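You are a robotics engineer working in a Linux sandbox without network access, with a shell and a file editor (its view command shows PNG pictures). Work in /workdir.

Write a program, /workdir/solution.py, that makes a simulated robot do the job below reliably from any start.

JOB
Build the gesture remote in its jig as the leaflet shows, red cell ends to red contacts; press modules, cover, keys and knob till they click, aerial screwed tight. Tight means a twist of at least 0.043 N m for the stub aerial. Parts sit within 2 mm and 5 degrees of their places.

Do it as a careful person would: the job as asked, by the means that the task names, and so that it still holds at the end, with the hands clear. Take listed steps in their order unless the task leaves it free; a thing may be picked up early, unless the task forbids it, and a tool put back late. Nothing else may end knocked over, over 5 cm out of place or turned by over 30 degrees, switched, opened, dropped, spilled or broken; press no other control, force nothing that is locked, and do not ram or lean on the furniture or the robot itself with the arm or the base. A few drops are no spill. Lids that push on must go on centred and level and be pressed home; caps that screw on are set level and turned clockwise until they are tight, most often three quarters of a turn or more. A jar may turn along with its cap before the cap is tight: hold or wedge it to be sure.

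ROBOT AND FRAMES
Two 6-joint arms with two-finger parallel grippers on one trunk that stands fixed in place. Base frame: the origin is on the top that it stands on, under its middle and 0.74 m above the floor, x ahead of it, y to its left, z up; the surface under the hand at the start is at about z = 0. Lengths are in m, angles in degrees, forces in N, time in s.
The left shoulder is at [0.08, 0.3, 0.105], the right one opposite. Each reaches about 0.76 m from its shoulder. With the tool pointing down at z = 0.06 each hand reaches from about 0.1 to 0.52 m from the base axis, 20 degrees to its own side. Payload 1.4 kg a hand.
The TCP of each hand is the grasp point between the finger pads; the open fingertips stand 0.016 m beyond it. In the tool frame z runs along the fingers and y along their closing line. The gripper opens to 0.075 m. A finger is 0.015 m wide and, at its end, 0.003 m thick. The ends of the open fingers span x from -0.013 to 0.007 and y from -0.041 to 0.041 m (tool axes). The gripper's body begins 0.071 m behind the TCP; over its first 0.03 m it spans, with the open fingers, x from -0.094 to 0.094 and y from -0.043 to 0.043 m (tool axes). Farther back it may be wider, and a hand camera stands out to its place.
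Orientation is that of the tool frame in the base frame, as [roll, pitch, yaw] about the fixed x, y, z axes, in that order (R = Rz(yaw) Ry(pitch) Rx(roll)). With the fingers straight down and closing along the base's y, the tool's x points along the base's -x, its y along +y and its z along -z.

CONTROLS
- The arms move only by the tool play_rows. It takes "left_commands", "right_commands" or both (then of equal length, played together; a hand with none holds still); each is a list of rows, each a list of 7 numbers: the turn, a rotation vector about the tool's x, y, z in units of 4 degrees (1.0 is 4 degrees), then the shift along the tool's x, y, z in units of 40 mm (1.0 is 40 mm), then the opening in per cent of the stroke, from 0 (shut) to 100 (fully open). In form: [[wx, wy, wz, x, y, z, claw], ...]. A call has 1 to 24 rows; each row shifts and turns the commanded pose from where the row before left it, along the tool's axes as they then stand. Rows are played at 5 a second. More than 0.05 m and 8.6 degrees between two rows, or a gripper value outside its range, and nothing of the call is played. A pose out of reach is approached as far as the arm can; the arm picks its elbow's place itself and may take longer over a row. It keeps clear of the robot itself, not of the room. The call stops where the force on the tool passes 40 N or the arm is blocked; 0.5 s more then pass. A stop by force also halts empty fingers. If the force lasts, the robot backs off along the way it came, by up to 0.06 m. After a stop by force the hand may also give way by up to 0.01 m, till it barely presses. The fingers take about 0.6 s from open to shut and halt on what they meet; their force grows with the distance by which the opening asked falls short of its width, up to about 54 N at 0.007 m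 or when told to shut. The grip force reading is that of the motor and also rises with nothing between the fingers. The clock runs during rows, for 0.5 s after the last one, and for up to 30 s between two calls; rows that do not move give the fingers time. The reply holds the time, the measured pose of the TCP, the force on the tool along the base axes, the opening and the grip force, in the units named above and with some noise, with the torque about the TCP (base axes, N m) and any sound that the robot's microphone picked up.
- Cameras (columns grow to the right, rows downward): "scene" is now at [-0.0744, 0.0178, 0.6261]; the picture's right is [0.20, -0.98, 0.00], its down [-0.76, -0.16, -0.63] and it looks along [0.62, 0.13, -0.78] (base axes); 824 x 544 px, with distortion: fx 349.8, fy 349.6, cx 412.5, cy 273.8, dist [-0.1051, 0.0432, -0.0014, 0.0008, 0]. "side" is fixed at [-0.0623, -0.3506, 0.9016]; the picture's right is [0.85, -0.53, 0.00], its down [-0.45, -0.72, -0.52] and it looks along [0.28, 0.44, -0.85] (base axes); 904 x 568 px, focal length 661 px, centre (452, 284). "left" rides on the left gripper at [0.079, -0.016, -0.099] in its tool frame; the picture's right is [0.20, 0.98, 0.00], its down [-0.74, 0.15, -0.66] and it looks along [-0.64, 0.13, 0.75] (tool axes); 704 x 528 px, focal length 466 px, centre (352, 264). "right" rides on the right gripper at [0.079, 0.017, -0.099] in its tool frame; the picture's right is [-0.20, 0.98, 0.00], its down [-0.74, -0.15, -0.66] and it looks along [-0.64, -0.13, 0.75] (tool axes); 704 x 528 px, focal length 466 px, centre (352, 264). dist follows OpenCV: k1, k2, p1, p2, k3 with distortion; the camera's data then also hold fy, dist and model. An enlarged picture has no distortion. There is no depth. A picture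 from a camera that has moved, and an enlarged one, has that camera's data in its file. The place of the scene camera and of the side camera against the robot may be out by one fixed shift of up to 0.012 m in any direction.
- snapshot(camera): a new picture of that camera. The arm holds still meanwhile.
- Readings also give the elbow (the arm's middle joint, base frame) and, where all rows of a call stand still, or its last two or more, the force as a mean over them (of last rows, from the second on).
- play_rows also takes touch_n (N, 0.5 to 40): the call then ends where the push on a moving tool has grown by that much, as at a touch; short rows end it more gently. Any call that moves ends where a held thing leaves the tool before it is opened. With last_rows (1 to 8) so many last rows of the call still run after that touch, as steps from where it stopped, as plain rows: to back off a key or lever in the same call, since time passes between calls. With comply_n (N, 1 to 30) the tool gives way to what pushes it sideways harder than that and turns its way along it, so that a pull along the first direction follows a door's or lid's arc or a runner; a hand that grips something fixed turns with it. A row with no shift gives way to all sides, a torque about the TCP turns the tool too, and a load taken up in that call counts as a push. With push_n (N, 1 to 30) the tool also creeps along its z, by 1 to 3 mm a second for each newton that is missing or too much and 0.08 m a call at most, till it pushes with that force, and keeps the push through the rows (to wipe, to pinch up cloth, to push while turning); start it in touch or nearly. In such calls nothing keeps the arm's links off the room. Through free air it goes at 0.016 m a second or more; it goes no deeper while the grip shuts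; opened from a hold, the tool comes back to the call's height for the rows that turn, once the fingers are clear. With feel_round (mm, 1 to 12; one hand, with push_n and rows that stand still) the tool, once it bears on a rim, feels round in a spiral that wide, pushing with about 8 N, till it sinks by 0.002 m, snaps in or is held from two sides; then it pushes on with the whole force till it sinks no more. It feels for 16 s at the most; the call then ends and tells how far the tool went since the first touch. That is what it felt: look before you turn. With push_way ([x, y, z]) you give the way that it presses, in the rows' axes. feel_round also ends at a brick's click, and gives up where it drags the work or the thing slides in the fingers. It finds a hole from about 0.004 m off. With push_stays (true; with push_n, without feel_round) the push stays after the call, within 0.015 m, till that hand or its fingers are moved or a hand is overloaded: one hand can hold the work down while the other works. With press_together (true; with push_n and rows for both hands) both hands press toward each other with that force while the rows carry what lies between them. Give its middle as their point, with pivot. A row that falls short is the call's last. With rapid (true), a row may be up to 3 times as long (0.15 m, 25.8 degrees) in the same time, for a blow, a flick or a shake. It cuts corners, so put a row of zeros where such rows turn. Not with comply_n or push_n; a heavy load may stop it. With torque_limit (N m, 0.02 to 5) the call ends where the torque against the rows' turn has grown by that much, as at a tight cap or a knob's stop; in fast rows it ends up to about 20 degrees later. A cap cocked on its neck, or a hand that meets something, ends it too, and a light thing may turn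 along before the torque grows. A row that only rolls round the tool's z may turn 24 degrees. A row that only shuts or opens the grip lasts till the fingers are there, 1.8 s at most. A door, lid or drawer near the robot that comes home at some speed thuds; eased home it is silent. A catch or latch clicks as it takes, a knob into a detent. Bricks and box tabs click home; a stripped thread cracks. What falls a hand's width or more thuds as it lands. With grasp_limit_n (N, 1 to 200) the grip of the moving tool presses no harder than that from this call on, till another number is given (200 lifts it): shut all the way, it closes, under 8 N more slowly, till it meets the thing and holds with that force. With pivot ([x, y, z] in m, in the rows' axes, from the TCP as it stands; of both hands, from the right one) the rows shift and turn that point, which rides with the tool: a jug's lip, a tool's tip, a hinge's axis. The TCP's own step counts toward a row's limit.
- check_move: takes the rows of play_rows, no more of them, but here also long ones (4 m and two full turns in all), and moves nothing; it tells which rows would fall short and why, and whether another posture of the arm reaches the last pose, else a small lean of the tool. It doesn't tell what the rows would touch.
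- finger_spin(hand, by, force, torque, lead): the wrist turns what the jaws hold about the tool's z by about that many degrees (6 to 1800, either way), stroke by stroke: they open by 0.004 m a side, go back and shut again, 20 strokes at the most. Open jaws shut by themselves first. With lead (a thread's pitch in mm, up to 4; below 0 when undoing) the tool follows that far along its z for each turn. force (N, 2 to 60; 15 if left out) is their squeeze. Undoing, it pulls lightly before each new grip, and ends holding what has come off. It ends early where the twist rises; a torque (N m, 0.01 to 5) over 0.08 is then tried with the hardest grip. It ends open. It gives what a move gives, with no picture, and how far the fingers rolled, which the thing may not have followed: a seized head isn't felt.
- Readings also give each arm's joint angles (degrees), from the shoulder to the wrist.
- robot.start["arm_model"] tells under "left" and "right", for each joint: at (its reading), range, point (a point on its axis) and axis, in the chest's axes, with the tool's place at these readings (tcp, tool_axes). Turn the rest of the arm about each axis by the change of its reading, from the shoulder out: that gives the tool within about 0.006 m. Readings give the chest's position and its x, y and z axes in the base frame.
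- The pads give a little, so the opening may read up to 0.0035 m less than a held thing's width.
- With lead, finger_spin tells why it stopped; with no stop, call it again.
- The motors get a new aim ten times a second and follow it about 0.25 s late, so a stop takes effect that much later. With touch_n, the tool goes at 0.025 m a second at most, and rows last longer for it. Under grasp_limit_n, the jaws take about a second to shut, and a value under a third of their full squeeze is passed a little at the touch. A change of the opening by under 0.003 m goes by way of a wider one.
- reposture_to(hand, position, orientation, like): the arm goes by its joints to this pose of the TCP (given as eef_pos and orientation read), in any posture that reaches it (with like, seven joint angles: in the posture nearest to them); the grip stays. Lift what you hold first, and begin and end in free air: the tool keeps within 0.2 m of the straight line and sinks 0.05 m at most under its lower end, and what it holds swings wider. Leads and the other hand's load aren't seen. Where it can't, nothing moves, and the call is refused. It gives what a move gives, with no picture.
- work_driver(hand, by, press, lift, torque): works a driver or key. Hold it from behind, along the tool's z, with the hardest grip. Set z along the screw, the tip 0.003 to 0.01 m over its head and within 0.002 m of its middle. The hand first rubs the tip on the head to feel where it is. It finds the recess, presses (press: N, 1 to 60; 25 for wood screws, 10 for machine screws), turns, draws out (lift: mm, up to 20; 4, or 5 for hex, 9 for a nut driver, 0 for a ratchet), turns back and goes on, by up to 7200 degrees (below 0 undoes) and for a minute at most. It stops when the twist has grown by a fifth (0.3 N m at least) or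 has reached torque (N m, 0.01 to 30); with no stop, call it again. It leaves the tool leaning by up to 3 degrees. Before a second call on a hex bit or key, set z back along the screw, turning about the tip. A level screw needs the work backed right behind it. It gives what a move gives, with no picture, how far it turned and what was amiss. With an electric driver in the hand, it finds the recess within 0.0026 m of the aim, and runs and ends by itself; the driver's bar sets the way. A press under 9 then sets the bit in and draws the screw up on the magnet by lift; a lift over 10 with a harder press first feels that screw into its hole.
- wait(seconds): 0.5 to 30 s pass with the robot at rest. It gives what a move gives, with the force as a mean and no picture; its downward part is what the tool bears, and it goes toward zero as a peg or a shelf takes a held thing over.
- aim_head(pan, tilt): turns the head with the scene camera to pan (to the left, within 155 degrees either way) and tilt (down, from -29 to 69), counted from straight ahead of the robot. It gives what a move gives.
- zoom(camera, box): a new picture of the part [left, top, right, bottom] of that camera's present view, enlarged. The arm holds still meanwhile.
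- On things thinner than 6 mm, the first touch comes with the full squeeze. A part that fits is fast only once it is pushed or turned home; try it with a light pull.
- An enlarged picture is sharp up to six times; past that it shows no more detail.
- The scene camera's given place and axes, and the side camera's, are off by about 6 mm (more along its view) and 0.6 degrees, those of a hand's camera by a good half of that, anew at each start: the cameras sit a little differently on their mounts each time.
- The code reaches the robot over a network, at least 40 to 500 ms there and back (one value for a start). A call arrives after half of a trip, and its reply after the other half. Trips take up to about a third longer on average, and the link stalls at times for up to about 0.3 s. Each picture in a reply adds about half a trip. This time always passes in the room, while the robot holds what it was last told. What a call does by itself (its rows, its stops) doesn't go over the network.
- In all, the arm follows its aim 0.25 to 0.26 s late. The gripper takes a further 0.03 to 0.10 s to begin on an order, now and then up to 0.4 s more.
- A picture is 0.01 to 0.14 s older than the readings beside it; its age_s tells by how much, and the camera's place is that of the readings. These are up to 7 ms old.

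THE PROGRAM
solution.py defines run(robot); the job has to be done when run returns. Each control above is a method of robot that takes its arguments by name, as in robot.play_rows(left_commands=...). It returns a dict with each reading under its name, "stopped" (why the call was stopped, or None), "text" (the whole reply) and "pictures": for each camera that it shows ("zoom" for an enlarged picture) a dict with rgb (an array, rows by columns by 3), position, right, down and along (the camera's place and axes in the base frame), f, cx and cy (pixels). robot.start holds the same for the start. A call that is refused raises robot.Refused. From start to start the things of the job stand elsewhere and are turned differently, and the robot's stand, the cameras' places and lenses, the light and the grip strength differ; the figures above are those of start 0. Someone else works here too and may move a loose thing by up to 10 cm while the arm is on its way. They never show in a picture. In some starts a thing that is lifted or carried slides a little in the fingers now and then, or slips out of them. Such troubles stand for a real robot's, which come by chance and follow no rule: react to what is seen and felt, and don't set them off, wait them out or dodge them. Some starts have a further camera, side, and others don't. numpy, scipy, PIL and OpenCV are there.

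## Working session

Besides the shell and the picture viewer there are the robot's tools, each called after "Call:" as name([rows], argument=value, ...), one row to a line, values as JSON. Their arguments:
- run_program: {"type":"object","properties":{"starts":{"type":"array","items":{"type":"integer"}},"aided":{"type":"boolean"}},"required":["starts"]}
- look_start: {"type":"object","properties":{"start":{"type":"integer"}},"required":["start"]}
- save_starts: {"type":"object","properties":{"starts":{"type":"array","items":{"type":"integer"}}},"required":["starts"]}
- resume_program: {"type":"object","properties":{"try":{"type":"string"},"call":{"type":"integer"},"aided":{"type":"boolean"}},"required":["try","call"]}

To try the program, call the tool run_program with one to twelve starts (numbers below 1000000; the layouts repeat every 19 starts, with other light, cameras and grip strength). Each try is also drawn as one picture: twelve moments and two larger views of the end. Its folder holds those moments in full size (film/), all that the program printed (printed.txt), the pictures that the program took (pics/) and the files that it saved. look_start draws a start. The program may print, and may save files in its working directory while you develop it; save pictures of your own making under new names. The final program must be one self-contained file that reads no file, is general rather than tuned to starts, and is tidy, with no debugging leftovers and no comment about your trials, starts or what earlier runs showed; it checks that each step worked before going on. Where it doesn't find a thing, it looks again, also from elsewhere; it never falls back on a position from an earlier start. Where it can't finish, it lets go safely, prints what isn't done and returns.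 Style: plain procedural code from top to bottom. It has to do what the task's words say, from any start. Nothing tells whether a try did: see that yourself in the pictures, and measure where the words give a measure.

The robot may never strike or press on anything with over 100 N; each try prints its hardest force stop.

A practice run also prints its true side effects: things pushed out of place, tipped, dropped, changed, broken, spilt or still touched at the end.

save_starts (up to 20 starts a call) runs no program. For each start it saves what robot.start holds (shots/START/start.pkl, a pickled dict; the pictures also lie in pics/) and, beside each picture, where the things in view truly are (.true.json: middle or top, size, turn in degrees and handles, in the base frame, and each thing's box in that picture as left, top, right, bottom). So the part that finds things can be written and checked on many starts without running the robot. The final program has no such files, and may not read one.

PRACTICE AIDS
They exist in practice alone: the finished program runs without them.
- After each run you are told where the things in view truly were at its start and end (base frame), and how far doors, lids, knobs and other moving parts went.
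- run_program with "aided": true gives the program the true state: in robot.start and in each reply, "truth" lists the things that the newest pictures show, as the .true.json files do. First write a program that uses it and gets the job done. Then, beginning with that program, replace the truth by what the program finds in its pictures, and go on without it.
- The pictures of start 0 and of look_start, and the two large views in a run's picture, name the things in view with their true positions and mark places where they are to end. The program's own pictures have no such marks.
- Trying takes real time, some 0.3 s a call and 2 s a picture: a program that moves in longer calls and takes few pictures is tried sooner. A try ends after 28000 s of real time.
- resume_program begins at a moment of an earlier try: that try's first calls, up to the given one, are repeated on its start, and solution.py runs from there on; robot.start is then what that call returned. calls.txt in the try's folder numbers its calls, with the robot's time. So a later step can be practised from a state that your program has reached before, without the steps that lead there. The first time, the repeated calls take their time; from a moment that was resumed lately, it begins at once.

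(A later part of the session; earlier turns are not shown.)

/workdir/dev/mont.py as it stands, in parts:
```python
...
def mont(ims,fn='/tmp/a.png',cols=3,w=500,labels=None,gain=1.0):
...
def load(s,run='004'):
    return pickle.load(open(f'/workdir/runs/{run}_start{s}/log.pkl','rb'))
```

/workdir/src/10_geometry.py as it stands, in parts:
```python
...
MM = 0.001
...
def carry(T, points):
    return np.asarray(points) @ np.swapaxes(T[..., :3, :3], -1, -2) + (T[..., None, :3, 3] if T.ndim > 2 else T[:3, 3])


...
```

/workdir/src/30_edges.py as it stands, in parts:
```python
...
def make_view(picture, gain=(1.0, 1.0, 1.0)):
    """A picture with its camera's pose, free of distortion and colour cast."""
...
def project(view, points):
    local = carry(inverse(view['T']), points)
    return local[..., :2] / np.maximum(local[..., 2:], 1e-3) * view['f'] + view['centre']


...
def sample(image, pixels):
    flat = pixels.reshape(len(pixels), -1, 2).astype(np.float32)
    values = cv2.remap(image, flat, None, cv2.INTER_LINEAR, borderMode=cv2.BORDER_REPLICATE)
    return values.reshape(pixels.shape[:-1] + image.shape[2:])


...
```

```bash
cd /workdir; cat src/60_plan.py src/70_skills.py src/90_run.py; cat dev/x2.py dev/hooks.py build.py lg dev/core.py dev/show.py
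```

```text
# ---------------------------------------------------------------- choosing grips

PICK_GAP, RELEASE_GAP = 2.5 * MM, 1.5 * MM


def goal_of(job, part):
    return job['bench'] @ part['place']


def levelled(part, T):
    """The same pose of a round part, turned about its axis so that its y lies level."""
    if len(part['turns']) < 12:
        return T
    axis = unit(rotation_vector(part['turns'][1, :3, :3]))
    trials = T @ pose(R=turn(axis, np.arange(360.0)))
    return trials[trials[:, 2, 2 if part['kind'] == 'cell' else 0].argmax()] if abs(T[2, :3] @ axis) < 0.9 else T


def grip_costs(job, part, T, fitting):
    """For each arm and each grip: the least cost of taking it with the part at T, and the pose of the part that it goes with."""
    charts = surroundings(job, carry(T, part['shape']['middle']), part)
    alike = T @ part['turns']
    tools = alike[:, None] @ part['grips']
    usable = ((angle_between(tools[..., :3, 2], -UP) < (32 if fitting else 52)) & (np.abs(tools[..., 2, 1]) < 0.55)
              & (part['fitting'] | (not fitting)))
    costs = np.full((2,) + usable.shape, np.inf)
    costs[:, usable] = [strain(arm, tools[usable]) + 6 * tools[usable][:, 2, 1] ** 2 for arm in job['arms']]
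    usable = np.isfinite(costs).any(0)
    costs[:, usable] += crowding(charts, tools[usable], np.broadcast_to(part['widths'], usable.shape)[usable],
                                 RELEASE_GAP if fitting else PICK_GAP)
    if not fitting:
        for arm, cost in zip(job['arms'], costs):
            mm, degrees = apart(tools[usable], hand_pose(arm))
            cost[usable] += np.minimum(degrees / 60, 0.5) + 0.3 * (mm > 120)
    return costs.min(1), alike[costs.argmin(1)]


def free_spots(job, part, arms):
    """Places on the mat or the table with room to put a part down, handy for the arms; and the headings that fit there."""
    shape, centre = part['shape'], np.array([0.3, 0.0])
    chart = widened(height_map(fixed_things(job) + loose_things(job, part), centre, 0.55, 0.004), 0.008)
    spots = np.stack(np.meshgrid(np.arange(0.12, 0.5, 0.015), np.arange(-0.4, 0.41, 0.015), [0.0]), -1).reshape(-1, 3)
    inside = within_mat(job, spots) / MM
    spots[:, 2] = np.where(inside > 0, MAT_TOP, 0.0)
    reach = sum(((np.linalg.norm(spots - arm['foot'], axis=1) - 0.3) / 0.08) ** 2 for arm in arms) + 1.0 * (inside < 0)
    spots, reach = spots[np.abs(inside) > 28], reach[np.abs(inside) > 28]
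    found = []
    for margin in (0.03, 0.018, 0.008):
        if shape['radius'] < 0.05:
            half = np.array([1, 1]) * (shape['radius'] + margin)
        else:
            half = shape['high'][:2] + margin / 3
        footprint = np.stack(np.meshgrid(*[np.linspace(-h, h, int(h / 0.006) + 2) for h in half], [0.0]), -1).reshape(-1, 3)
        footprint = footprint[np.linalg.norm(footprint, axis=1) <= (half[0] if shape['radius'] < 0.05 else 1)]
        footprints = carry(turns_about(UP, 24 if shape['radius'] >= 0.05 else 1), footprint)
        for index in np.argsort(reach)[:500]:
            if all(np.linalg.norm(spots[index] - other[0]) > 0.035 for other in found):
                fits = (heights_at(chart, footprints + spots[index]) < spots[index, 2] + 0.5 * MM).all(1)
                if fits.any():
                    found.append((spots[index], np.resize(fits, 24), (0.03 - margin) * 60))
                    if len(found) % 3 == 0:
                        break
    return found


def tipping(part, up):
    """For the upward directions in a part's frame: how far it would topple, and how far from upright it would then lie."""
    rests = carry(part['turns'], part['rests'])
    if len(part['turns']) > 12:
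        axis = unit(rotation_vector(part['turns'][1, :3, :3]))
        off = np.abs(angle_between(up, axis)[..., None] - angle_between(part['rests'], axis))
    else:
        off = angle_between(up[..., None, None, :], rests).min(-2)
    return off.min(-1), angle_between(part['rests'], UP)[off.argmin(-1)]


def put_downs(part, picks):
    """The best ways to set a part down level with the fingers, as near upright as can be: cost, grip, pitch, height, tilt."""
    grip, pitch = [a.ravel() for a in np.meshgrid(np.flatnonzero(np.isfinite(picks)), np.arange(-50, 51, 5.0))]
    tools = tool_pose(np.zeros(3), 0, pitch)
    parts = tools @ inverse(part['grips'][grip])
    topple, tilt = tipping(part, parts[:, 2, :3])
    keep = topple <= {'key': 26, 'knob': 31, 'module': 16, 'cell': 26}.get(part['kind'], 2)
    grip, pitch, tools, parts, topple, tilt = [a[keep] for a in (grip, pitch, tools, parts, topple, tilt)]
    resting = -carry(parts, part['shape']['corners'])[..., 2].min(1)
    height = np.maximum(resting, 1.5 * MM - carry(tools, HAND[:, :3])[..., 2].min(1))
    cost = (picks[grip] + part['costs'][grip] + (topple / 14) ** 2 + (height - resting) / MM + (pitch / 35) ** 2
            + np.where(tilt > 1, 6 + tilt / 12, 0))
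    cost[height - resting > (3.5 if part['kind'] != 'aerial' else 0.5) * MM] = np.inf
    chosen, kinds = [], set()
    for i in np.argsort(cost):
        kind = (pitch[i] // 10, tilt[i], tuple(np.round(part['grips'][grip[i], :3, 1])))
        if np.isfinite(cost[i]) and kind not in kinds and len(chosen) < 10:
            kinds.add(kind)
            chosen.append((cost[i] - (pitch[i] / 35) ** 2, grip[i], pitch[i], height[i], tilt[i]))
    return chosen


def onward_cost(job, part, T, places):
    """The cost of fitting a part from each of the upright poses, leaving aside what lies near it."""
    best = np.full(len(T), np.inf)
    for arm, costs in zip(job['arms'], places + part['costs']):
        grips = [g for g in np.argsort(costs)[:12] if np.isfinite(costs[g])]
        if grips:
            tools = (T[:, None] @ part['turns'][::max(1, len(part['turns']) // 4)])[:, :, None] @ part['grips'][grips]
            best = np.minimum(best, (strain(arm, tools) + costs[grips]).min((1, 2)))
    return best


def plan_part(job, part):
    """Choose arm and grip to take a part with, and where it goes then: home, or down again for a better grip."""
    if 'fittings' not in part:
        part['fittings'] = grip_costs(job, part, goal_of(job, part), True)
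    (places, goals), (picks, poses) = part['fittings'], grip_costs(job, part, levelled(part, part['T']), False)
    costs = picks + 1.5 * places + part['costs']
    a, g = np.unravel_index(costs.argmin(), costs.shape)
    best = {'cost': costs[a, g], 'arm': job['arms'][a], 'grip': g, 'from': poses[a, g], 'to': goals[a, g], 'home': True}
    fitter = job['arms'][places.min(1).argmin()]
    for a, arm in enumerate(job['arms']):
        if best['cost'] < picks[a].min() + 1.5 * places.min() + 3:
            continue
        ways = put_downs(part, picks[a])
        for spot, fits, squeeze in free_spots(job, part, [arm, fitter]) if ways else []:
            charts = surroundings(job, spot, part)
            for cost, g, pitch, height, tilt in ways:
                tools = tool_pose(spot + height * UP, np.arange(0, 360, 15.0), pitch)
                tools[:, :2, 3] += spot[:2] - carry(tools @ inverse(part['grips'][g]), part['shape']['middle'][None])[:, 0, :2]
                laid = tools @ inverse(part['grips'][g])
                costs = cost + 3 + squeeze + strain(arm, tools) + crowding(charts, tools, np.full(24, part['widths'][g]), PICK_GAP)
                costs[~fits[np.round(heading(laid[:, :3, 0]) / 15).astype(int) % 24]] = np.inf
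                if costs.min() > best['cost']:
                    continue
                if tilt < 1:
                    righted = pose(laid[:, :3, 3], np.array([turn_between(T[:3, 2], UP) @ T[:3, :3] for T in laid]))
                    costs += onward_cost(job, part, righted, 1.5 * places)
                else:
                    costs += 1.5 * places.min() + 3 * (tools[:, :3, 0] @ unit(spot - arm['foot'])) ** 2
                if costs.min() < best['cost']:
                    best = {'cost': costs.min(), 'arm': arm, 'grip': g, 'from': poses[a, g], 'to': laid[costs.argmin()],
                            'home': False}
    if not np.isfinite(best['cost']):
        raise RuntimeError('no way to grip the %s' % part['name'])
    return best


# ---------------------------------------------------------------- taking, carrying and fitting

GRIP_FORCE = 40


def above(arm, T, rise):
    """A pose that far over T, leant outward if the arm needs it."""
    q = joints_for(arm, command_for(arm, T))[None]
    return arm['fix'] @ true_pose(arm, lifted(arm, q, forward(arm, q)[0, 2, 3] + rise, np.zeros(1))[0])


def look_at(job, arm, part):
    """Measure a loose part, and what lies near it, from the hand. False if it is not there."""
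    shape = part['shape']
    middle, big = carry(part['T'], shape['middle']), shape['radius'] > 0.05
    view = take_view(job, arm['side']) if big else take_view(job, arm['side'], middle, 0.06 + shape['radius'])
    set_exposure(job, view)
    locate_hand(job, arm, view, 2.0, 0.4)
    if big:
        found = refine(job, view, part, part['T'], 1.5, (0, -3, 3))
        found = found if found['share'] > 0.25 and found['fill'] > 0.3 else None
    else:
        found = search(job, view, part, project(view, middle), 0.022)
    log_view(job, 'look ' + part['name'], view, [(shape, found['T'])] if found else [], name=part['name'], before=part['T'])  #DEV
    log(job, 'look', part['name'], found and (found['share'], found['fill']), found and (carry(found['T'], shape['middle']) - middle) / MM, found and angle_between(found['T'][:3, 2], UP), found and lowest(part, found['T']) / MM)  #DEV
    part['T'] = found['T'] if found else None
    if found:
        gap = min((lowest(part, part['T']) - level for level in (0.0, MAT_TOP)), key=abs)
        if abs(gap) < 4 * MM:
            arm['fix'], part['T'] = pose(-gap * UP) @ arm['fix'], shifted(part['T'], -gap * UP)
            aim_view(job, view)
    return found is not None


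def pick_up(job, part):
    """Take a part, and give the plan for it."""
    looked = None
    for _ in range(5):
        plan = plan_part(job, part)
        arm, target = plan['arm'], plan['from'] @ part['grips'][plan['grip']]
        width = part['widths'][plan['grip']]
        rise = max(0.03, carry(part['T'], part['shape']['corners'])[:, 2].max() + 0.015 - (target[2, 3] - FINGERTIP))
        mm, degrees = apart(hand_pose(arm), shifted(target, rise * UP))
        log(job, 'plan', part['name'], arm['side'], plan['cost'], plan['home'], 'tilt', angle_between(target[:3, 2], -UP), mm, degrees)  #DEV
        if looked is arm and mm < 20 and degrees < 25:
            break
        take_turn(job, arm)
        set_opening(arm, width + 0.012)
        travel(job, arm, above(arm, target, rise))
        if not look_at(job, arm, part):
            raise RuntimeError('the %s is not where it was' % part['name'])
        looked = arm
    else:
        raise RuntimeError('found no steady way to grip the %s' % part['name'])
    charts = surroundings(job, target[:3, 3], part)
    gap = next((gap for gap in (0.005, 0.0035) if crowding(charts, target[None], np.array([width]), gap)[0] < 1), PICK_GAP)
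    set_opening(arm, width + 2 * gap)
    settle(job, arm, above(arm, target, rise), 2.0, 1)
    sink(job, arm, target, (rise / MM - 8, 14, 9, 4, 0), 0.8)
    arm['claw'] = 0.0
    play(job, arm, [], 3, grasp_limit_n=GRIP_FORCE)
    log(job, 'grip', width / MM, arm['opening'] / MM, difference(hand_pose(arm), target) * DEV_UNITS)  #DEV
    if not -4 * MM < arm['opening'] - width < 2 * MM:
        let_go(job, arm, width + 2 * gap)
        raise RuntimeError('the fingers missed the %s' % part['name'])
    off = carry(inverse(hand_pose(arm)), target[:3, 3]) * [1, 0, 1]
    arm['held'], arm['in hand'] = part, pose(off) @ inverse(part['grips'][plan['grip']])
    part['T'] = None
    glide(job, arm, above(arm, target, 0.03), 0, 0.015)
    return plan


def let_go(job, arm, opening, rise=0.035):
    set_opening(arm, opening)
    arm['held'] = None
    play(job, arm, [], 2)
    glide(job, arm, shifted(hand_pose(arm), 0.015 * UP), 0, 0.008)
    glide(job, arm, above(arm, hand_pose(arm), rise - 0.015))


def look_in_hand(job, arm, mm=2.0, degrees=5.0):
    """Measure how the held part lies in the fingers."""
    part, hand = arm['held'], hand_pose(arm)
    shape, big = part['shape'], part['shape']['radius'] > 0.05
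    middle = carry(hand @ arm['in hand'], shape['middle'])
    view = take_view(job, arm['side']) if big else take_view(job, arm['side'], middle, 0.02 + 1.6 * shape['radius'])
    hand = hand_pose(arm)
    guess, others = hand @ arm['in hand'], bench_things(job)
    axes = np.kron(np.eye(2), hand[:3, :3])
    weights = weights_from(axes @ spread([mm, 0.8, mm], [1.5, degrees, 1.5]) @ axes.T, hand[:3, 3] + 0.012 * hand[:3, 2] - guess[:3, 3])
    size = view['f'] / 0.14 * MM
    T = coarse_align(view, shape, guess, others, int(2.5 * mm * size))
    T, share, _ = fit_edges([view], shape, T, others, guess, weights, [max(2, int(r * size)) for r in (1.8, 1.0, 0.5, 0.4)])
    log(job, 'in hand', part['name'], share, difference(inverse(hand) @ T, arm['in hand']) * DEV_UNITS, 'w', arm['opening'] / MM)  #DEV
    log_view(job, 'hand ' + part['name'], view, [(shape, T)] + view['in front'])  #DEV
    if share > 0.2:
        arm['in hand'] = inverse(hand) @ T
    return view, share


def tool_for(arm, goal, like):
    """The tool pose that puts the held part at the goal; a round part is turned so that the tool stands as in like."""
    turns = arm['held']['turns']
    if len(turns) > 12:
        turns = pose(R=rotation(np.arange(720)[:, None] * rotation_vector(turns[1, :3, :3]) / 30))
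    tools = goal @ turns @ inverse(arm['in hand'])
    return tools[apart(tools, like)[1].argmin()]


def part_error(arm, goal):
    """How far the held part is from a goal, in mm along the base axes."""
    return ((hand_pose(arm) @ arm['in hand'])[:3, 3] - goal[:3, 3]) / MM


def push(job, arm, force, rows, **options):
    down = hand_pose(arm)[:3, :3].T @ -UP
    return play(job, arm, [], rows, push_n=force, push_way=[float(x) for x in down], **options)


def put_down(job, plan):
    """Set the held part down where the plan says."""
    arm = plan['arm']
    part = arm['held']
    target = plan['to'] @ part['grips'][plan['grip']]
    travel(job, arm, above(arm, target, 0.03))
    look_in_hand(job, arm)
    laid = target @ arm['in hand']
    target = shifted(target, UP * (lowest(part, plan['to']) - lowest(part, laid)))
    glide(job, arm, shifted(target, 0.008 * UP), stride=0.015)
    glide(job, arm, target, touch_n=6)
    part['T'] = hand_pose(arm) @ arm['in hand']
    let_go(job, arm, part['widths'][plan['grip']] + 0.012)
    look_at(job, arm, part)


def aim_part(job, arm, goal, like, mm):
    """The tool's pose that puts the held part at its goal, by the hand's own view of both."""
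    view = take_view(job, arm['side'])
    set_exposure(job, view)
    locate_hand(job, arm, view, 2.0, 0.5)
    log_view(job, 'aim', view, bench_things(job)[:1])  #DEV
    look_in_hand(job, arm, mm, 2.5 * mm)
    return tool_for(arm, goal, like)


def fit_part(job, plan):
    """Set the held part in its place and press it home."""
    arm = plan['arm']
    part = arm['held']
    goal, like = goal_of(job, part), plan['to'] @ part['grips'][plan['grip']]
    entry, square = part['entry'] / MM, 0.2 if part['shape']['radius'] > 0.05 else 0.5
    clear = 38 if part['kind'] == 'cover' else entry + 12
    travel(job, arm, above(arm, like, (clear + 5) * MM))
    target = aim_part(job, arm, goal, like, 2.0)
    checkpoint(job, 'over ' + part['name'], plan)  #DEV
    settle(job, arm, above(arm, target, (clear + 3) * MM), 1.5, 2)
    sink(job, arm, target, (clear, clear - 3, 24, 17, entry + 6), square)
    target = aim_part(job, arm, goal, like, 0.8)
    sink(job, arm, target, entry + np.array([4, 2.5, 1]), square)
    log(job, 'over', part['name'], part_error(arm, goal))  #DEV
    glide(job, arm, shifted(hand_pose(arm), -(entry + 1.5) * MM * UP), 3, 0.003)
    log(job, 'lowered', part_error(arm, goal))  #DEV
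    peek(job, arm, 'lowered')  #DEV
    if part['kind'] == 'aerial':
        push(job, arm, 4, 8)
        peek(job, arm, 'pushed')  #DEV
        checkpoint(job, 'set ' + part['name'], plan)  #DEV
        reply = note_readings(job, job['robot'].finger_spin(hand=arm['side'], by=1080, force=15, torque=0.06, lead=0.8))
        log(job, reply['text'][:600])  #DEV
    else:
        for force in (4, 7) if part['kind'] in ('cell', 'board') else (5, 8, 11, 15, 20):
            reply = push(job, arm, force, 8)
            log(job, 'pushed', force, part_error(arm, goal), reply.get('heard'))  #DEV
            if reply.get('heard'):
                break
    peek(job, arm, 'pushed')  #DEV
    let_go(job, arm, part['widths'][plan['grip']] + 2 * RELEASE_GAP, 0.025 + 0.05 * (part['kind'] == 'aerial'))
    peek(job, arm, 'released', part)  #DEV
    part['done'] = True
    update_bench(job)


# ---------------------------------------------------------------- the job

def begin(robot):
    start = robot.start
    job = {'robot': robot, 'arms': [make_arm(start, side) for side in ('left', 'right')], 'parts': make_parts(),
           'eyes': {name: {'picture': picture, 'gain': None, 'fix': np.eye(4)} for name, picture in start['pictures'].items()}}
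    update_bench(job)
    for pan in (None, 0, 25, -25):
        if pan is not None:
            aim_head(job, pan)
        if find_bench(job):
            break
    else:
        raise RuntimeError('the jig was not found')
    mark_out(job)
    for arm in job['arms']:
        q = joints_for(arm, arm['read'])
        raised = lifted(arm, q[None], 0.2, np.array([0.02]))[0]
        way = np.vstack([np.linspace(q, raised, 6), np.linspace(raised, joints_for(arm, rest_pose(arm, arm['rest'])), 24)])
        play(job, arm, rows_through(arm, thinned(forward(arm, way))))
        arm['parked'] = arm['rest']
    aim_head(job, heading(job['bench'][:3, 3]) / 2)
    find_bench(job)
    return job


def work(job,parts):
    for part in parts:
        if part['done']: continue
        for k in range(4):
            try:
                if part['T'] is None and not survey(job,[part]): print('missing',part['name']); break
                plan=pick_up(job,part)
                if plan['home']: fit_part(job,plan); break
                put_down(job,plan)
            except RuntimeError as e:
                log(job,'ERR',part['name'],e); print('ERR',part['name'],e)
                if any(a['held'] for a in job['arms']): return
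        checkpoint(job,'done '+part['name'])
def run(robot):
    job=begin(Counting(robot))
    survey(job,job['parts'])
    for arm in job['arms']: calibrate_arm(job,arm)
    checkpoint(job,'calibrated')
    work(job,job['parts'])
    for arm in job['arms']: park(job,arm)
# dev-only logging
import os, pickle, time, json
DEV_UNITS = np.array([1000, 1000, 1000, 57.3, 57.3, 57.3])
def _fmt(x):
    if isinstance(x, np.ndarray): return '[' + ' '.join('%.1f' % v for v in x.ravel()) + ']'
    if isinstance(x, (float, np.floating)): return '%.2f' % x
    if isinstance(x, tuple): return '(' + ' '.join(_fmt(y) for y in x) + ')'
    return str(x)
def log(job, *a):
    with open('log.txt', 'a') as f: f.write('%5.0f %4.0f ' % (job.get('time', 0), time.process_time()) + ' '.join(_fmt(x) for x in a) + '\n')
def log_reply(job, arm, r, rows, options):
    job['time'] = r['time']; s = arm['side']; job['ncall'] = job.get('ncall', 0) + 1
    known = ('stopped', 'text', 'time', 'pictures', 'truth', 'chest position', 'chest axes', 'head pan, tilt')
    extra = {k: v for k, v in r.items() if k not in known and not k.startswith('stopped') and not k.startswith(('left_', 'right_')) and 'allow a turn' not in k}
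    if r['stopped'] or extra:
        log(job, '  reply', s, len(rows), {k: (_fmt(np.array(v)) if isinstance(v, list) else v) for k, v in options.items() if k != 'push_way'}, (r['stopped'] or '')[:110], extra or '', 'F', np.array(r[s + '_wrist_force']), 'w %.1f' % (r[s + '_grip_width'] * 1000))
def overlay(view,things,others=(),k=1,crop=None,gain=0.75,col=(0,255,255)):
    im=np.clip(view['raw']*view['gain'],0,255); im=(255*(im/255.)**gain).astype(np.uint8)
    im=cv2.resize(im,None,fx=k,fy=k,interpolation=cv2.INTER_CUBIC); allp=[]
    for i,(sh,T) in enumerate(things):
        e=visible_edges(view,sh,T,list(others)+[t for j,t in enumerate(things) if j!=i]+[t for t in view['in front'] if t[0] is not sh],700)
        if e is None: continue
        P=(project(view,carry(T,e['points']))+.5)*k-.5; allp.append(P)
        for p,pl in zip(P,e['plain']): 
            x,y=np.round(p).astype(int); im[y:y+1+(k>2),x:x+1+(k>2)]=(255,0,255) if pl else col
    if crop and allp:
        P=np.vstack(allp); c=(P.min(0)+P.max(0))/2; h=max(np.ptp(P,axis=0))/2*crop
        im=cv2.getRectSubPix(im,(int(2*h),int(2*h)),tuple(map(float,c)))
    return im
def log_view(job, tag, view, things=(), **more):
    n = job['nview'] = job.get('nview', 0) + 1; os.makedirs('v', exist_ok=True)
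    v = {**view, 'blurred': {}}; v['raw'] = cv2.imencode('.jpg', view['raw'], [cv2.IMWRITE_JPEG_QUALITY, 96, cv2.IMWRITE_JPEG_SAMPLING_FACTOR, cv2.IMWRITE_JPEG_SAMPLING_FACTOR_444])[1]
    state = [(p['name'], p['T'], p['done']) for p in job['parts']]
    pickle.dump(dict(tag=tag, view=v, things=list(things), bench=job.get('bench'), parts=state, **more), open('v/%03d_%s.pkl' % (n, tag.replace(' ', '_')), 'wb'))
    log(job, '  view', n, tag)
class Counting:
    def __init__(self, robot, n=0): self._r = robot; self.n = n; self.start = robot.start; self.Refused = robot.Refused; self.last = None
    def __getattr__(self, k):
        f = getattr(self._r, k)
        def g(**kw):
            r = f(**kw); self.n += 1; self.last = r
            return r
        return g
def checkpoint(job, tag, extra=None):
    os.makedirs('cp', exist_ok=True); r = job['robot']; job['robot'] = None
    eyes = job['eyes']; 
    pickle.dump((job, extra, r.n), open('cp/%03d_%s.pkl' % (r.n, tag.replace(' ', '_')), 'wb')); job['robot'] = r
    log(job, 'checkpoint', r.n, tag)
def restore(robot, f):
    job, extra, n = pickle.load(open(f, 'rb')); job['robot'] = Counting(robot, n)
    for p, q in zip(job['parts'], make_parts()):
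        p.update({k: v for k, v in q.items() if k not in ('T', 'done', 'misses')}); p.pop('fittings', None)
    update_bench(job); return job, extra
def peek(job, arm, tag, part=None):
    part = part or arm['held']; goal = goal_of(job, part); big = part['shape']['radius'] > 0.05
    view = take_view(job, arm['side']) if big else take_view(job, arm['side'], carry(goal, part['shape']['middle']), 0.07)
    log_view(job, tag + ' ' + part['name'], view, [(part['shape'], goal)], hand=hand_pose(arm), inhand=arm.get('in hand'))
    log_truth(job, part)
def log_truth(job, part):
    m = carry(goal_of(job, part), part['shape']['middle'])
    ts = [t for t in job['robot'].last.get('truth', []) if tname(t) == part['name']]
    if ts:
        t = min(ts, key=lambda t: np.linalg.norm(t['centre'] - m))
        log(job, '   truth', part['name'], (np.array(t['centre']) - m) / MM, 'yaw', t['yaw'], 'tilt', t['tilt'], 'z', np.array(t['foot_top_z']) / MM - 18)
NAMES={'red-tipped cell':'cell','main board':'board','remote cover':'cover','speed knob':'knob'}
def tname(t): return NAMES.get(t['name'],t['name'].replace(' cap',''))
# build.py [final | extra dev files...]
import sys,glob,re
src=''.join(open(f).read() for f in sorted(glob.glob('/workdir/src/*.py')))
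if sys.argv[1:]==['final']:
    src=''.join(l for l in src.splitlines(True) if '#DEV' not in l).rstrip()+'\n'
else:
    src+=''.join('\n'+open(f).read() for f in ['/workdir/dev/hooks.py']+sys.argv[1:])
open('/workdir/solution.py','w').write(src); compile(src,'solution.py','exec'); print(len(src.splitlines()),'lines')
import dis,builtins,types
g={'__name__':'x'}; exec(compile(src,'solution.py','exec'),g); used=set()
def walk(c):
    for i in dis.get_instructions(c):
        if i.opname in('LOAD_GLOBAL','LOAD_NAME'):
            used.add(i.argval)
            if i.opname=='LOAD_GLOBAL' and i.argval not in g and not hasattr(builtins,i.argval): print('UNDEFINED',i.argval,'in',c.co_name)
    for k in c.co_consts:
        if isinstance(k,types.CodeType): walk(k)
walk(compile(src,'solution.py','exec'))
if sys.argv[1:]==['final']: print('unused:',[k for k in g if k not in used and not k.startswith('__') and k!='run'])
#!/bin/bash
# lg RUN START [tail n] [pattern]
grep -v '  search\|  view' $(ls -d /workdir/runs/$(printf %03d $1)_start$2 /workdir/runs/$(printf %03d $1)_start$2_* 2>/dev/null | head -1)/log.txt | grep -E "${4:-.}" | tail -${3:-40} | cut -c1-${W:-190}
import sys,os; sys.path.insert(0,'/workdir/dev')
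import numpy as np, cv2, pickle, json, time, glob
from scipy.spatial.transform import Rotation
from mont import *
np.set_printoptions(precision=2,suppress=True,linewidth=200)
for _f in sorted(glob.glob('/workdir/src/*.py'))+['/workdir/dev/hooks.py']:
    exec(compile(open(_f).read(),_f,'exec'))
def V(l,gain=(1,1,1)):
    p=dict(l['pic']); p['rgb']=dec(p); return make_view(p,gain)
def LV(f):
    d=pickle.load(open(f,'rb')); d['view']['raw']=cv2.imdecode(d['view']['raw'],1); d['file']=f; d['view']['blurred']={}; return d
def rundir(r,s): return glob.glob(f'/workdir/runs/{int(r):03d}_start{s}*')[0]
def views(r,s,pat='*'): return [LV(f) for f in sorted(glob.glob(rundir(r,s)+f'/v/*{pat}*.pkl'))]
def truth_of(s):
    tr=[json.load(open(f)) for f in glob.glob(f'/workdir/shots/{s%19}/**/*.true.json',recursive=True)]; out=[]
    for x in tr:
        for t in (x if isinstance(x,list) else x.get('things',x.get('truth'))):
            if not any(o['centre']==t['centre'] for o in out): out.append(t)
    return out
# usage: show.py run start n1,n2,.. [cols] [width]
from core import *
r,s=sys.argv[1:3]; ims=[];lab=[]
for n in sys.argv[3].split(','):
    for f in sorted(glob.glob(rundir(r,s)+('/v/%03d_*'%int(n) if n.isdigit() else f'/v/*{n}*'))):
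        d=LV(f); ims.append(overlay(d['view'],d['things'])); lab.append(os.path.basename(f)[:-4])
mont(ims,cols=int(sys.argv[4]) if len(sys.argv)>4 else 3,w=int(sys.argv[5]) if len(sys.argv)>5 else 520,labels=lab)
```

```bash
cd /workdir; ls runs; ls runs/011_start0 | head -30; ls runs/011_start0/film; ls shots | head -30; cat dev/t13.py; cat dev/x3.py
```

```text
002_start8
003_start1
003_start5
003_start8
004_start2
004_start3
004_start7
004_start8
005_start0
005_start7
006_start0
006_start8
007_start0
007_start8
008_start0
009_start0
010_start0
011_start0
011_start18
011_start8
012_start8
calls.txt
cp
film
film.png
log.txt
pics
printed.txt
solution.py
v
00_0s.png
01_34s.png
02_70s.png
03_133s.png
04_207s.png
05_280s.png
06_430s.png
07_560s.png
08_693s.png
09_854s.png
10_962s.png
11_1181s.png
0
1
10
11
12
13
14
15
16
17
18
2
3
4
5
6
7
8
9
from core import *
cams=pickle.load(open('dev/cams.pkl','rb'))
NAMES={'red-tipped cell':'cell','main board':'board','remote cover':'cover','speed knob':'knob'}
def from_truth(job,truth):
    for t in truth:
        n=NAMES.get(t['name'],t['name'].replace(' cap','')); p=[p for p in job['parts'] if p['name']==n and p['T'] is None]
        if not p: continue
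        p=p[0]; tl=t['tilt']; R=turn(UP,t['yaw'])
        if n=='cell': R=R@turn(ASIDE,tl if tl<50 else 0)
        else: R=R@turn(AHEAD,tl)
        p['T']=pose(t['centre'],R)@pose(-p['shape']['middle'])
    job['parts'][-1]['T']=job['bench']@place_at(-294,-75,0)
def mock(s):
    st=pickle.load(open(f'shots/{s}/start.pkl','rb'))
    job={'arms':[make_arm(st,h) for h in('left','right')],'parts':make_parts(),'bench':cams[s,'scene'][1] if s!=5 else cams[1,'scene'][1]}
    update_bench(job); mark_out(job); from_truth(job,truth_of(s)); return job
if __name__=='__main__':
  for s in map(int,sys.argv[1:]):
    job=mock(s); out=[]; t0=time.time()
    for p in job['parts']:
        if p['T'] is None: out.append(p['name']+' unseen'); p['done']=True; update_bench(job); continue
        txt=p['name'][:6]
        for k in range(5):
            try: pl=plan_part(job,p)
            except RuntimeError as e: txt+=' FAIL'; break
            g=p['grips'][pl['grip']]; a=pl['from']@g; b=pl['to']@g
            txt+=' %s%.1f(%.0f,%.0f)'%(pl['arm']['side'][0],pl['cost'],angle_between(a[:3,2],-UP),angle_between(b[:3,2],-UP))
            if pl['home']: break
            T=pl['to']; top,tilt=tipping(p,T[2,:3]); txt+='>%d'%tilt
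            rests=carry(p['turns'],p['rests']).reshape(-1,3); r=rests[angle_between(rests,T[2,:3]).argmin()]
            z=carry(T,p['shape']['corners'])[:,2].min(); z=MAT_TOP if z>.01 else 0
            T=pose(T[:3,3],turn_between(T[:3,:3]@r,UP)@T[:3,:3]); p['T']=shifted(T,UP*(z-carry(T,p['shape']['corners'])[:,2].min()))
        out.append(txt); p['done']=True; update_bench(job)
    print(s,'%.0fs'%(time.time()-t0),' | '.join(out))
def run(robot):
    import glob
    job,_=restore(robot,glob.glob('/workdir/runs/011_start8/cp/*over_green*')[0]); out=[]
    arm=job['arms'][1]; T0=shifted(arm['read'],.05*UP); C=arm['read'].copy()
    def go(T,tag,still=1,n=1):
        nonlocal C
        step=difference(T,C); st=[nudged(C,step*k/n) for k in range(n+1)]; rows=[]
        for a,b in zip(st,st[1:]):
            D=inverse(a)@b; rows.append(np.r_[np.degrees(rotation_vector(D[:3,:3]))/4,D[:3,3]/.04])
        r=play(job,arm,rows,still); C=T
        out.append((tag,joints_for(arm,C),joints_for(arm,arm['read']),C,arm['read'].copy()))
    for n,still,step in [(1,1,2.5),(1,5,2.5),(4,1,2.5),(10,1,2.5),(1,1,1),(4,1,1)]:
        go(T0,'up',1,4); go(shifted(T0,-.008*UP),'first',1,2)
        for k in range(1,15): go(shifted(T0,-(.008+k*step*MM)*UP),(n,still,step),still,n)
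    pickle.dump(out,open('fr.pkl','wb'))
```

View /workdir/start0/pics/000_side.png

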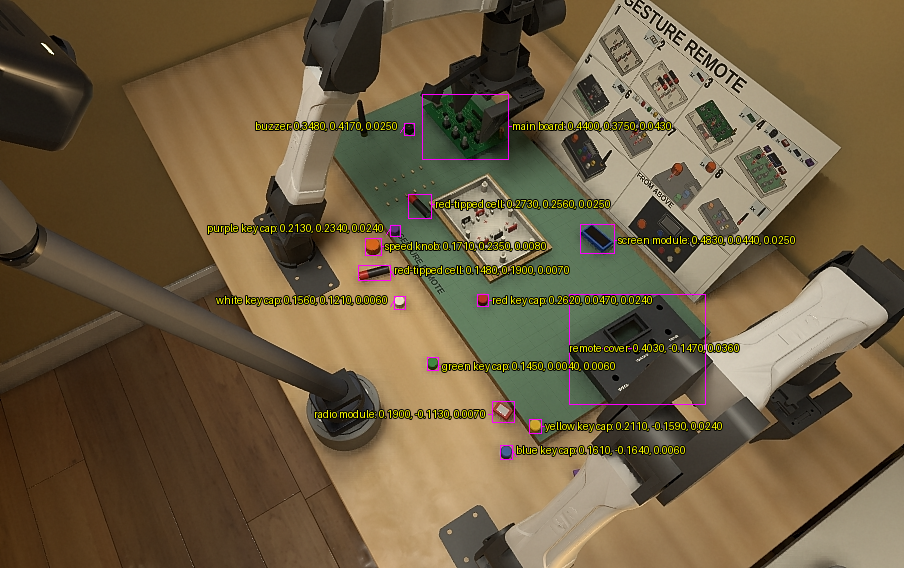

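```bash
cd /workdir; ls shots/3 shots/3/pics; cat dev/mont.py; cat > dev/t20.py <<'E'
from core import *
cams=pickle.load(open('dev/cams.pkl','rb'))
print(list(cams)[:6])
ims=[];lab=[]
for s in range(19):
    st=pickle.load(open(f'shots/{s}/start.pkl','rb'))
    best=None
    for cam in st['pictures']:
        if (s,cam) not in cams: continue
        v=make_view(st['pictures'][cam]); B=cams[s,cam][1]
        u,w=np.meshgrid(np.arange(-330,330,1.5),np.arange(300,0,-1.5))
        P=np.stack([u,195+w*96/299,-18+w*283/299],-1)*MM
        im=sample(v['raw'],project(v,carry(B,P.reshape(-1,3)).reshape(P.shape)))
        sc=(im.min(2)>120).mean()
        if best is None or sc>best[0]: best=(sc,im,cam)
    if best: ims.append(best[1]); lab.append(f'{s} {best[2]}')
mont(ims,cols=4,w=440,labels=lab)
E
python dev/t20.py
```

```text
shots/3:
pics
start.pkl

shots/3/pics:
000_left.json
000_left.png
000_left.true.json
000_right.json
000_right.png
000_right.true.json
000_scene.json
000_scene.png
000_scene.true.json
000_side.json
000_side.png
000_side.true.json
import cv2, numpy as np, pickle
def dec(p):
    return cv2.imdecode(p['rgb'],1) if p['rgb'].ndim<3 else p['rgb']
def mont(ims,fn='/tmp/a.png',cols=3,w=500,labels=None,gain=1.0):
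    h=max(int(im.shape[0]*w/im.shape[1]) for im in ims)
    rows=(len(ims)+cols-1)//cols
    W=np.zeros((rows*h,cols*w,3),np.uint8)
    for i,im in enumerate(ims):
        im=cv2.resize(im,(w,int(im.shape[0]*w/im.shape[1])),interpolation=cv2.INTER_AREA if w<im.shape[1] else cv2.INTER_CUBIC)
        if gain!=1: im=(255*(im/255.)**gain).astype(np.uint8)
        im=np.ascontiguousarray(im)
        if labels: cv2.putText(im,str(labels[i]),(3,14),0,0.45,(255,255,0),1)
        W[(i//cols)*h:(i//cols)*h+im.shape[0],(i%cols)*w:(i%cols+1)*w]=im
    cv2.imwrite(fn,W[...,::-1])
def load(s,run='004'):
    return pickle.load(open(f'/workdir/runs/{run}_start{s}/log.pkl','rb'))
[(0, 'scene'), (0, 'side'), (1, 'scene'), (1, 'side'), (2, 'scene'), (2, 'side')]
```

View /tmp/a.png

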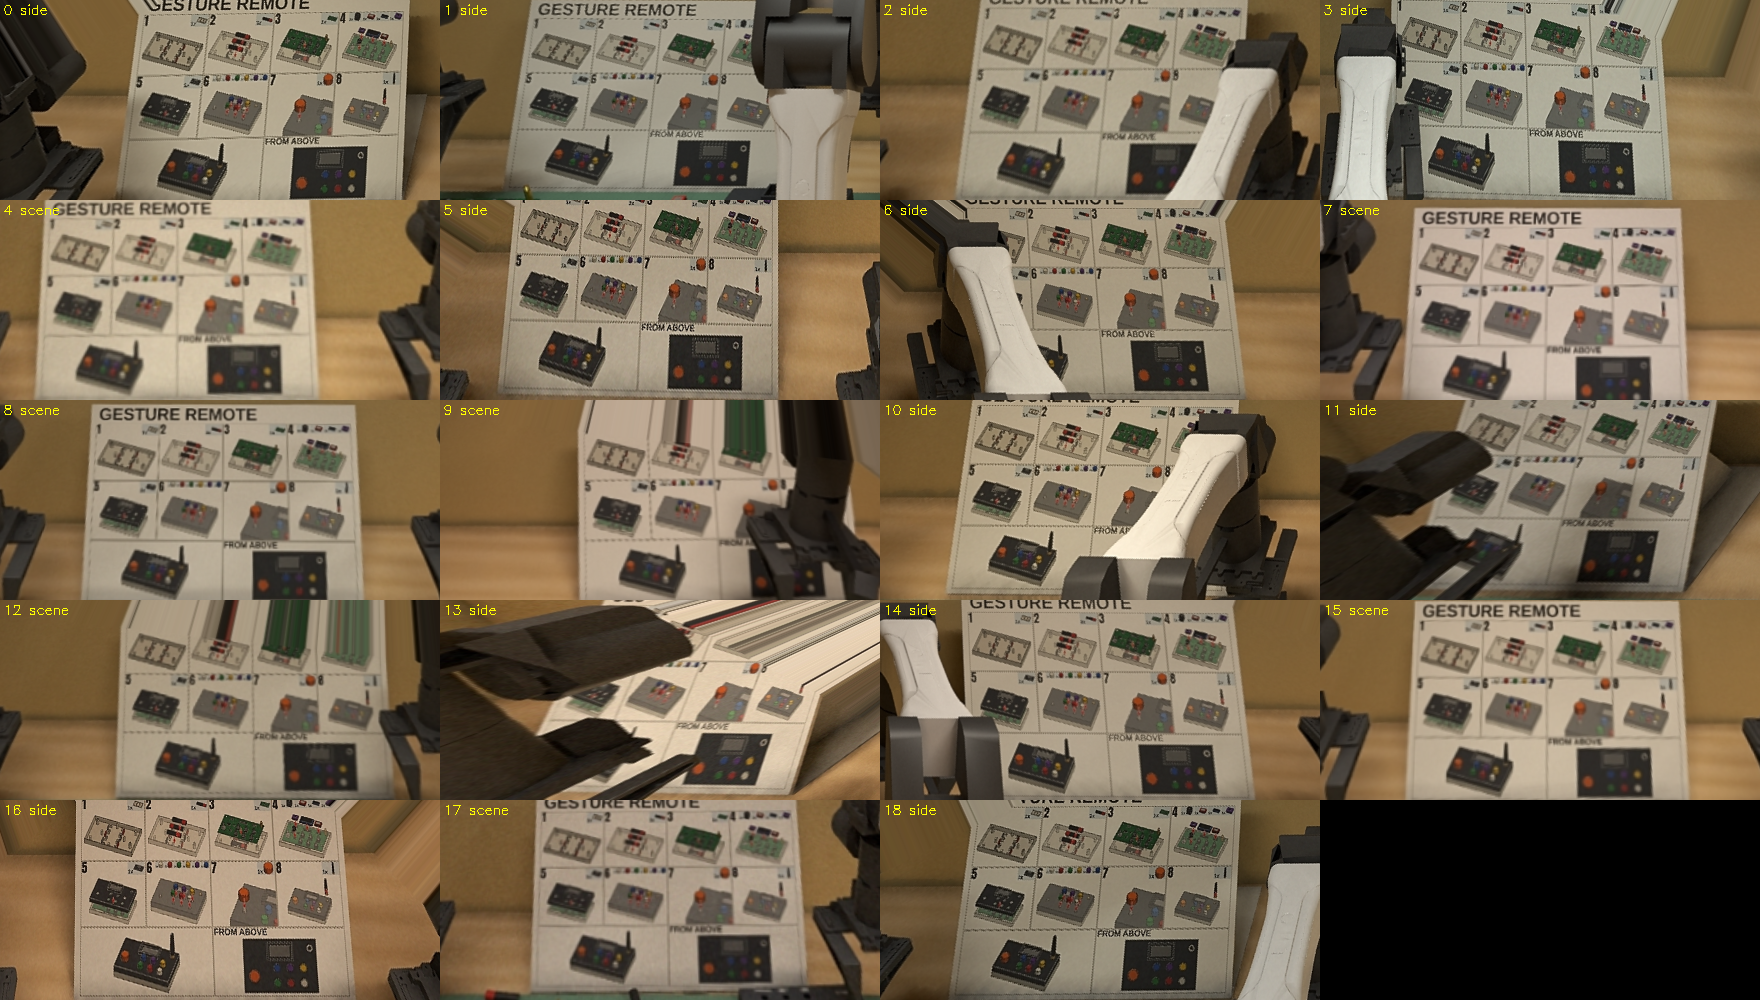

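```bash
cd /workdir; grep -A16 'set aerial' runs/011_start0/log.txt | cut -c1-260 | tail -22; tail -5 runs/011_start0/calls.txt | cut -c1-400; grep -n spin runs/011_start*/calls.txt | cut -c1-600; W=150 ./lg 11 8 200 'lowered|pushed|over |truth' | grep -v checkpoint | sed -n 1,75p; free -m
```

```text
 1104   69 checkpoint 757 set aerial
 1104   69 time: 1160.7
left_eef_pos: [0.3838, 0.0869, 0.0925]
left_orientation: [175.7, 0.9, 27.8]
left_wrist_force: [0.5, -0.9, -1.5]
left_torque: [0.02, -0.01, 0.07]
left_grip_width: 0.0125
left_gripper_force: 10.7
left_joint angles: [38.2, 18.1, 0.0, 90.9, 67.4, 87.4, -113.9]
left_elbow: [0.1399, 0.237, 0.3559]
right_eef_pos: [0.0085, -0.6388, 0.2041]
right_orientation: [178.5, 17.1, 80.9]
right_wrist_force: [-0.4, 0.0, -0.5]
right_torque: [-0.01, 0.0, 0.01]
right_grip_width: 0.0483
right_gripper_force: 0.1
right_joint angles: [-99.4, 12.2, 0.0, 72.2, 78.5, 88.4, -0.3]
763 1165.3 s zoom
764 1170.9 s play_rows
765 1176.4 s play_rows
766 1179.3 s play_rows
767 1180.5 s play_rows
runs/011_start0/calls.txt:758:758 1160.7 s finger_spin
runs/011_start18/calls.txt:710:710 1281.0 s finger_spin
runs/011_start8/calls.txt:677:677 1149.1 s finger_spin
   12    4 found cover [389.3 -342.8 31.9] 11.76 0.65 0.87
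  162   34 over cell [0.2 0.7 13.4]
  164   34 lowered [-0.3 -0.4 0.2]
  164   34    truth cell [10.3 1.0 -0.4] yaw -90.00 tilt 17 z [1.0 19.0]
  167   34 pushed 4 [-0.2 -0.5 -0.2] None
  170   34 pushed 7 [-0.0 -0.1 -0.4] None
  170   34    truth cell [10.3 1.0 -0.4] yaw -90.00 tilt 17 z [1.0 19.0]
  174   34    truth cell [9.3 1.0 -0.4] yaw -90.00 tilt 23 z [1.0 19.0]
  222   36 over cell [-0.7 0.9 11.1]
  224   36 lowered [-0.4 1.1 3.2]
  224   36    truth cell [9.3 3.5 6.6] yaw 90.00 tilt 15 z [3.0 30.0]
  227   36 pushed 4 [-0.3 1.0 3.2] None
  230   36 pushed 7 [-0.4 0.8 2.5] None
  230   36    truth cell [9.3 3.5 5.6] yaw 90.00 tilt 16 z [2.0 30.0]
  234   36    truth cell [12.3 1.5 5.6] yaw 84.00 tilt 34 z [0.0 31.0]
  287   38 over cell [-1.0 -1.3 11.8]
  289   38 lowered [-1.7 -1.5 2.4]
  289   38    truth cell [9.3 -1.6 7.6] yaw -90.00 tilt 11 z [6.0 30.0]
  292   38 pushed 4 [-1.7 -1.3 0.7] None
  295   38 pushed 7 [-1.5 -1.9 -0.6] None
  295   38    truth cell [9.3 -1.6 5.6] yaw -90.00 tilt 14 z [3.0 29.0]
  299   38    truth cell [13.3 0.4 6.6] yaw -83.00 tilt 24 z [3.0 30.0]
  354   39 over board [-0.2 1.1 8.7]
  356   39 lowered [-0.8 1.5 3.7]
  356   39    truth board [8.3 2.6 7.6] yaw -90.00 tilt 0 z [26.0 56.0]
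  359   39 pushed 4 [-0.7 1.4 3.8] None
  361   39 pushed 7 [-1.1 1.0 3.6] None
  361   39    truth board [8.3 2.6 7.6] yaw -90.00 tilt 0 z [26.0 56.0]
  365   39    truth board [9.3 0.6 0.6] yaw -90.00 tilt 0 z [19.0 49.0]
  411   41 over screen module [-0.5 -0.1 6.8]
  413   41 lowered [-0.2 -0.3 2.0]
  413   41    truth screen module [9.3 -0.1 2.6] yaw 90.00 tilt 0 z [23.0 37.0]
  416   41 pushed 5 [-0.1 -0.4 1.5] None
  419   41 pushed 8 [-0.1 -0.7 -1.0] snap
  419   41    truth screen module [9.3 -0.1 0.6] yaw 90.00 tilt 0 z [20.0 35.0]
  424   41    truth screen module [9.3 0.9 0.6] yaw 90.00 tilt 0 z [21.0 35.0]
  472   42 over tilt module [-0.2 -0.1 6.7]
  474   42 lowered [-0.6 -0.1 2.1]
  474   42    truth tilt module [8.8 1.0 2.0] yaw -88.00 tilt 2 z [23.0 35.0]
  476   42 pushed 5 [-0.3 -0.2 2.1] None
  479   42 pushed 8 [-0.2 -0.4 -0.5] snap
  479   42    truth tilt module [9.8 1.0 -1.0] yaw -88.00 tilt 2 z [20.0 33.0]
  484   42    truth tilt module [9.8 -0.0 0.0] yaw -88.00 tilt 1 z [20.0 33.0]
  533   43 over radio module [-1.0 0.1 6.2]
  535   43 lowered [-1.2 0.1 3.2]
  535   43    truth radio module [10.8 -0.1 2.7] yaw -90.00 tilt 2 z [23.0 37.0]
  538   43 pushed 5 [-1.2 0.2 3.2] None
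  540   43 pushed 8 [-1.1 0.4 -0.0] snap
  540   43    truth radio module [10.8 0.9 -0.3] yaw -90.00 tilt 2 z [20.0 34.0]
  546   43    truth radio module [10.8 0.9 -0.3] yaw -90.00 tilt 2 z [20.0 34.0]
  595   45 over buzzer [-0.9 0.5 6.2]
  597   45 lowered [-0.4 0.2 -0.7]
  597   45    truth buzzer [8.9 1.4 0.3] yaw -90.00 tilt 1 z [21.0 35.0]
  600   45 pushed 5 [-0.5 0.3 -1.0] None
  602   45 pushed 8 [-0.6 0.4 -1.2] None
  605   45 pushed 11 [-0.6 0.2 -1.5] None
  607   45 pushed 15 [-0.6 0.8 -2.2] None
  610   45 pushed 20 [-0.5 0.7 -2.5] None
  610   45    truth buzzer [8.9 1.4 0.3] yaw -91.00 tilt 1 z [20.0 35.0]
  615   45    truth buzzer [9.9 0.4 0.3] yaw -90.00 tilt 0 z [21.0 35.0]
  615   45 plan cover right 1.89 True tilt 13.22 459.80 50.20
  629   45 look cover (0.81 0.76) [-1.1 -0.5 1.8] 10.69 -2.02
  629   45 plan cover right 1.12 True tilt 13.88 2.55 1.28
  651   46 in hand cover 0.64 [-0.5 -0.1 0.8 0.6 -0.0 -0.2] w 35.30
  659   46 in hand cover 0.65 [-0.0 0.0 -0.0 0.0 0.0 0.0] w 35.30
  661   46 over cover [-0.7 0.6 6.8]
  663   46 lowered [-1.6 0.0 3.4]
  663   46    truth cover [8.3 0.6 5.4] yaw -90.00 tilt 0 z [18.0 55.0]
  666   46 pushed 5 [-1.3 0.2 3.1] None
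  668   46 pushed 8 [-0.8 0.5 2.5] None
  671   46 pushed 11 [-0.9 1.2 -0.5] None
  673   46 pushed 15 [-0.9 1.4 -0.8] None
  676   46 pushed 20 [-0.9 1.8 -1.7] None
  676   46    truth cover [9.3 1.6 3.4] yaw -91.00 tilt 0 z [16.0 53.0]
  680   46    truth cover [10.3 1.6 -0.6] yaw -90.00 tilt 0 z [14.0 49.0]
               total        used        free      shared  buff/cache   available
Mem:            3984         338        3524          13         349        3646
Swap:              0           0           0
```

```bash
cd /workdir; grep -n 'ERR' runs/011_start*/log.txt | cut -c1-150; grep -B7 -m2 'ERR green' runs/011_start18/log.txt | cut -c1-220; grep -B6 -m1 'ERR blue' runs/011_start8/log.txt | cut -c1-220;  grep -B6 -m1 'ERR green' runs/011_start8/log.txt | cut -c1-220
```

```text
runs/011_start0/log.txt:197:  257   37 ERR cell the cell is not where it was
runs/011_start0/log.txt:737:  950   63 ERR white key the white key is not where it was
runs/011_start18/log.txt:338:  487   36 ERR radio module the fingers missed the radio module
runs/011_start18/log.txt:569:  701   41 ERR blue key no way to grip the blue key
runs/011_start18/log.txt:570:  701   41 ERR blue key no way to grip the blue key
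runs/011_start18/log.txt:571:  701   41 ERR blue key no way to grip the blue key
runs/011_start18/log.txt:572:  701   41 ERR blue key no way to grip the blue key
runs/011_start18/log.txt:766:  905   49 ERR green key the green key is not where it was
runs/011_start18/log.txt:782:  931   52 ERR green key the green key is not where it was
runs/011_start18/log.txt:797:  955   54 ERR green key the green key is not where it was
runs/011_start8/log.txt:460:  686   47 ERR blue key no way to grip the blue key
runs/011_start8/log.txt:461:  686   47 ERR blue key no way to grip the blue key
runs/011_start8/log.txt:462:  686   48 ERR blue key no way to grip the blue key
runs/011_start8/log.txt:463:  686   48 ERR blue key no way to grip the blue key
  902   49   reply left 34 {}  {'stops so far': '2, the hardest at 48 N'} F [-0.4 0.2 2.1] w 28.4
  904   49   reply left 3 {}  {'stops so far': '2, the hardest at 48 N'} F [1.5 -4.9 0.9] w 28.4
  905   49   reply left 3 {}  {'stops so far': '2, the hardest at 48 N'} F [2.8 -1.6 -1.0] w 28.4
  905   49 locate left 0.12 [0.3 0.2 -1.1 -0.2 0.0 0.1]
  905   49   search green key [(33, 0.15, 0.27, 92), (23, 0.15, 0.15, 0), (33, 0.16, 0.26, 91), (55, 0.15, 0.41, 178), (-21, 0.2, -0.14, 90)]
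  905   49   view 114 look green key
  905   49 look green key None None None None
  905   49 ERR green key the green key is not where it was
--
  926   51   reply left 34 {}  {'stops so far': '2, the hardest at 48 N'} F [4.8 -1.3 1.7] w 28.4
  929   51   reply left 34 {}  {'stops so far': '2, the hardest at 48 N'} F [-0.2 -2.0 2.0] w 28.4
  931   51   reply left 3 {}  {'stops so far': '2, the hardest at 48 N'} F [3.0 -4.2 0.6] w 28.4
  931   51 locate left 0.12 [-1.0 -0.3 -0.5 0.1 0.1 -0.1]
  931   51   search green key [(51, 0.17, 0.37, 1), (34, 0.17, 0.27, 90), (63, 0.19, 0.45, 178), (34, 0.17, 0.26, 90), (14, 0.1, 0.13, 88)]
  931   52   view 117 look green key
  931   52 look green key None None None None
  931   52 ERR green key the green key is not where it was
  680   46 checkpoint 400 done cover
  680   46 plan blue key right 0.88 True tilt 10.05 146.67 11.02
  686   47 locate right 0.52 [2.0 -0.0 -5.6 0.0 -0.6 -0.3]
  686   47   search blue key [(239, 0.67, 0.98, 1), (131, 0.24, 0.9, 98), (194, 0.49, 0.89, 180), (98, 0.19, 0.84, 92), (237, 0.66, 0.98, 1)]
  686   47   view 93 look blue key
  686   47 look blue key (0.67 0.98) [2.7 0.5 -6.4] 0.52 11.38
  686   47 ERR blue key no way to grip the blue key
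```

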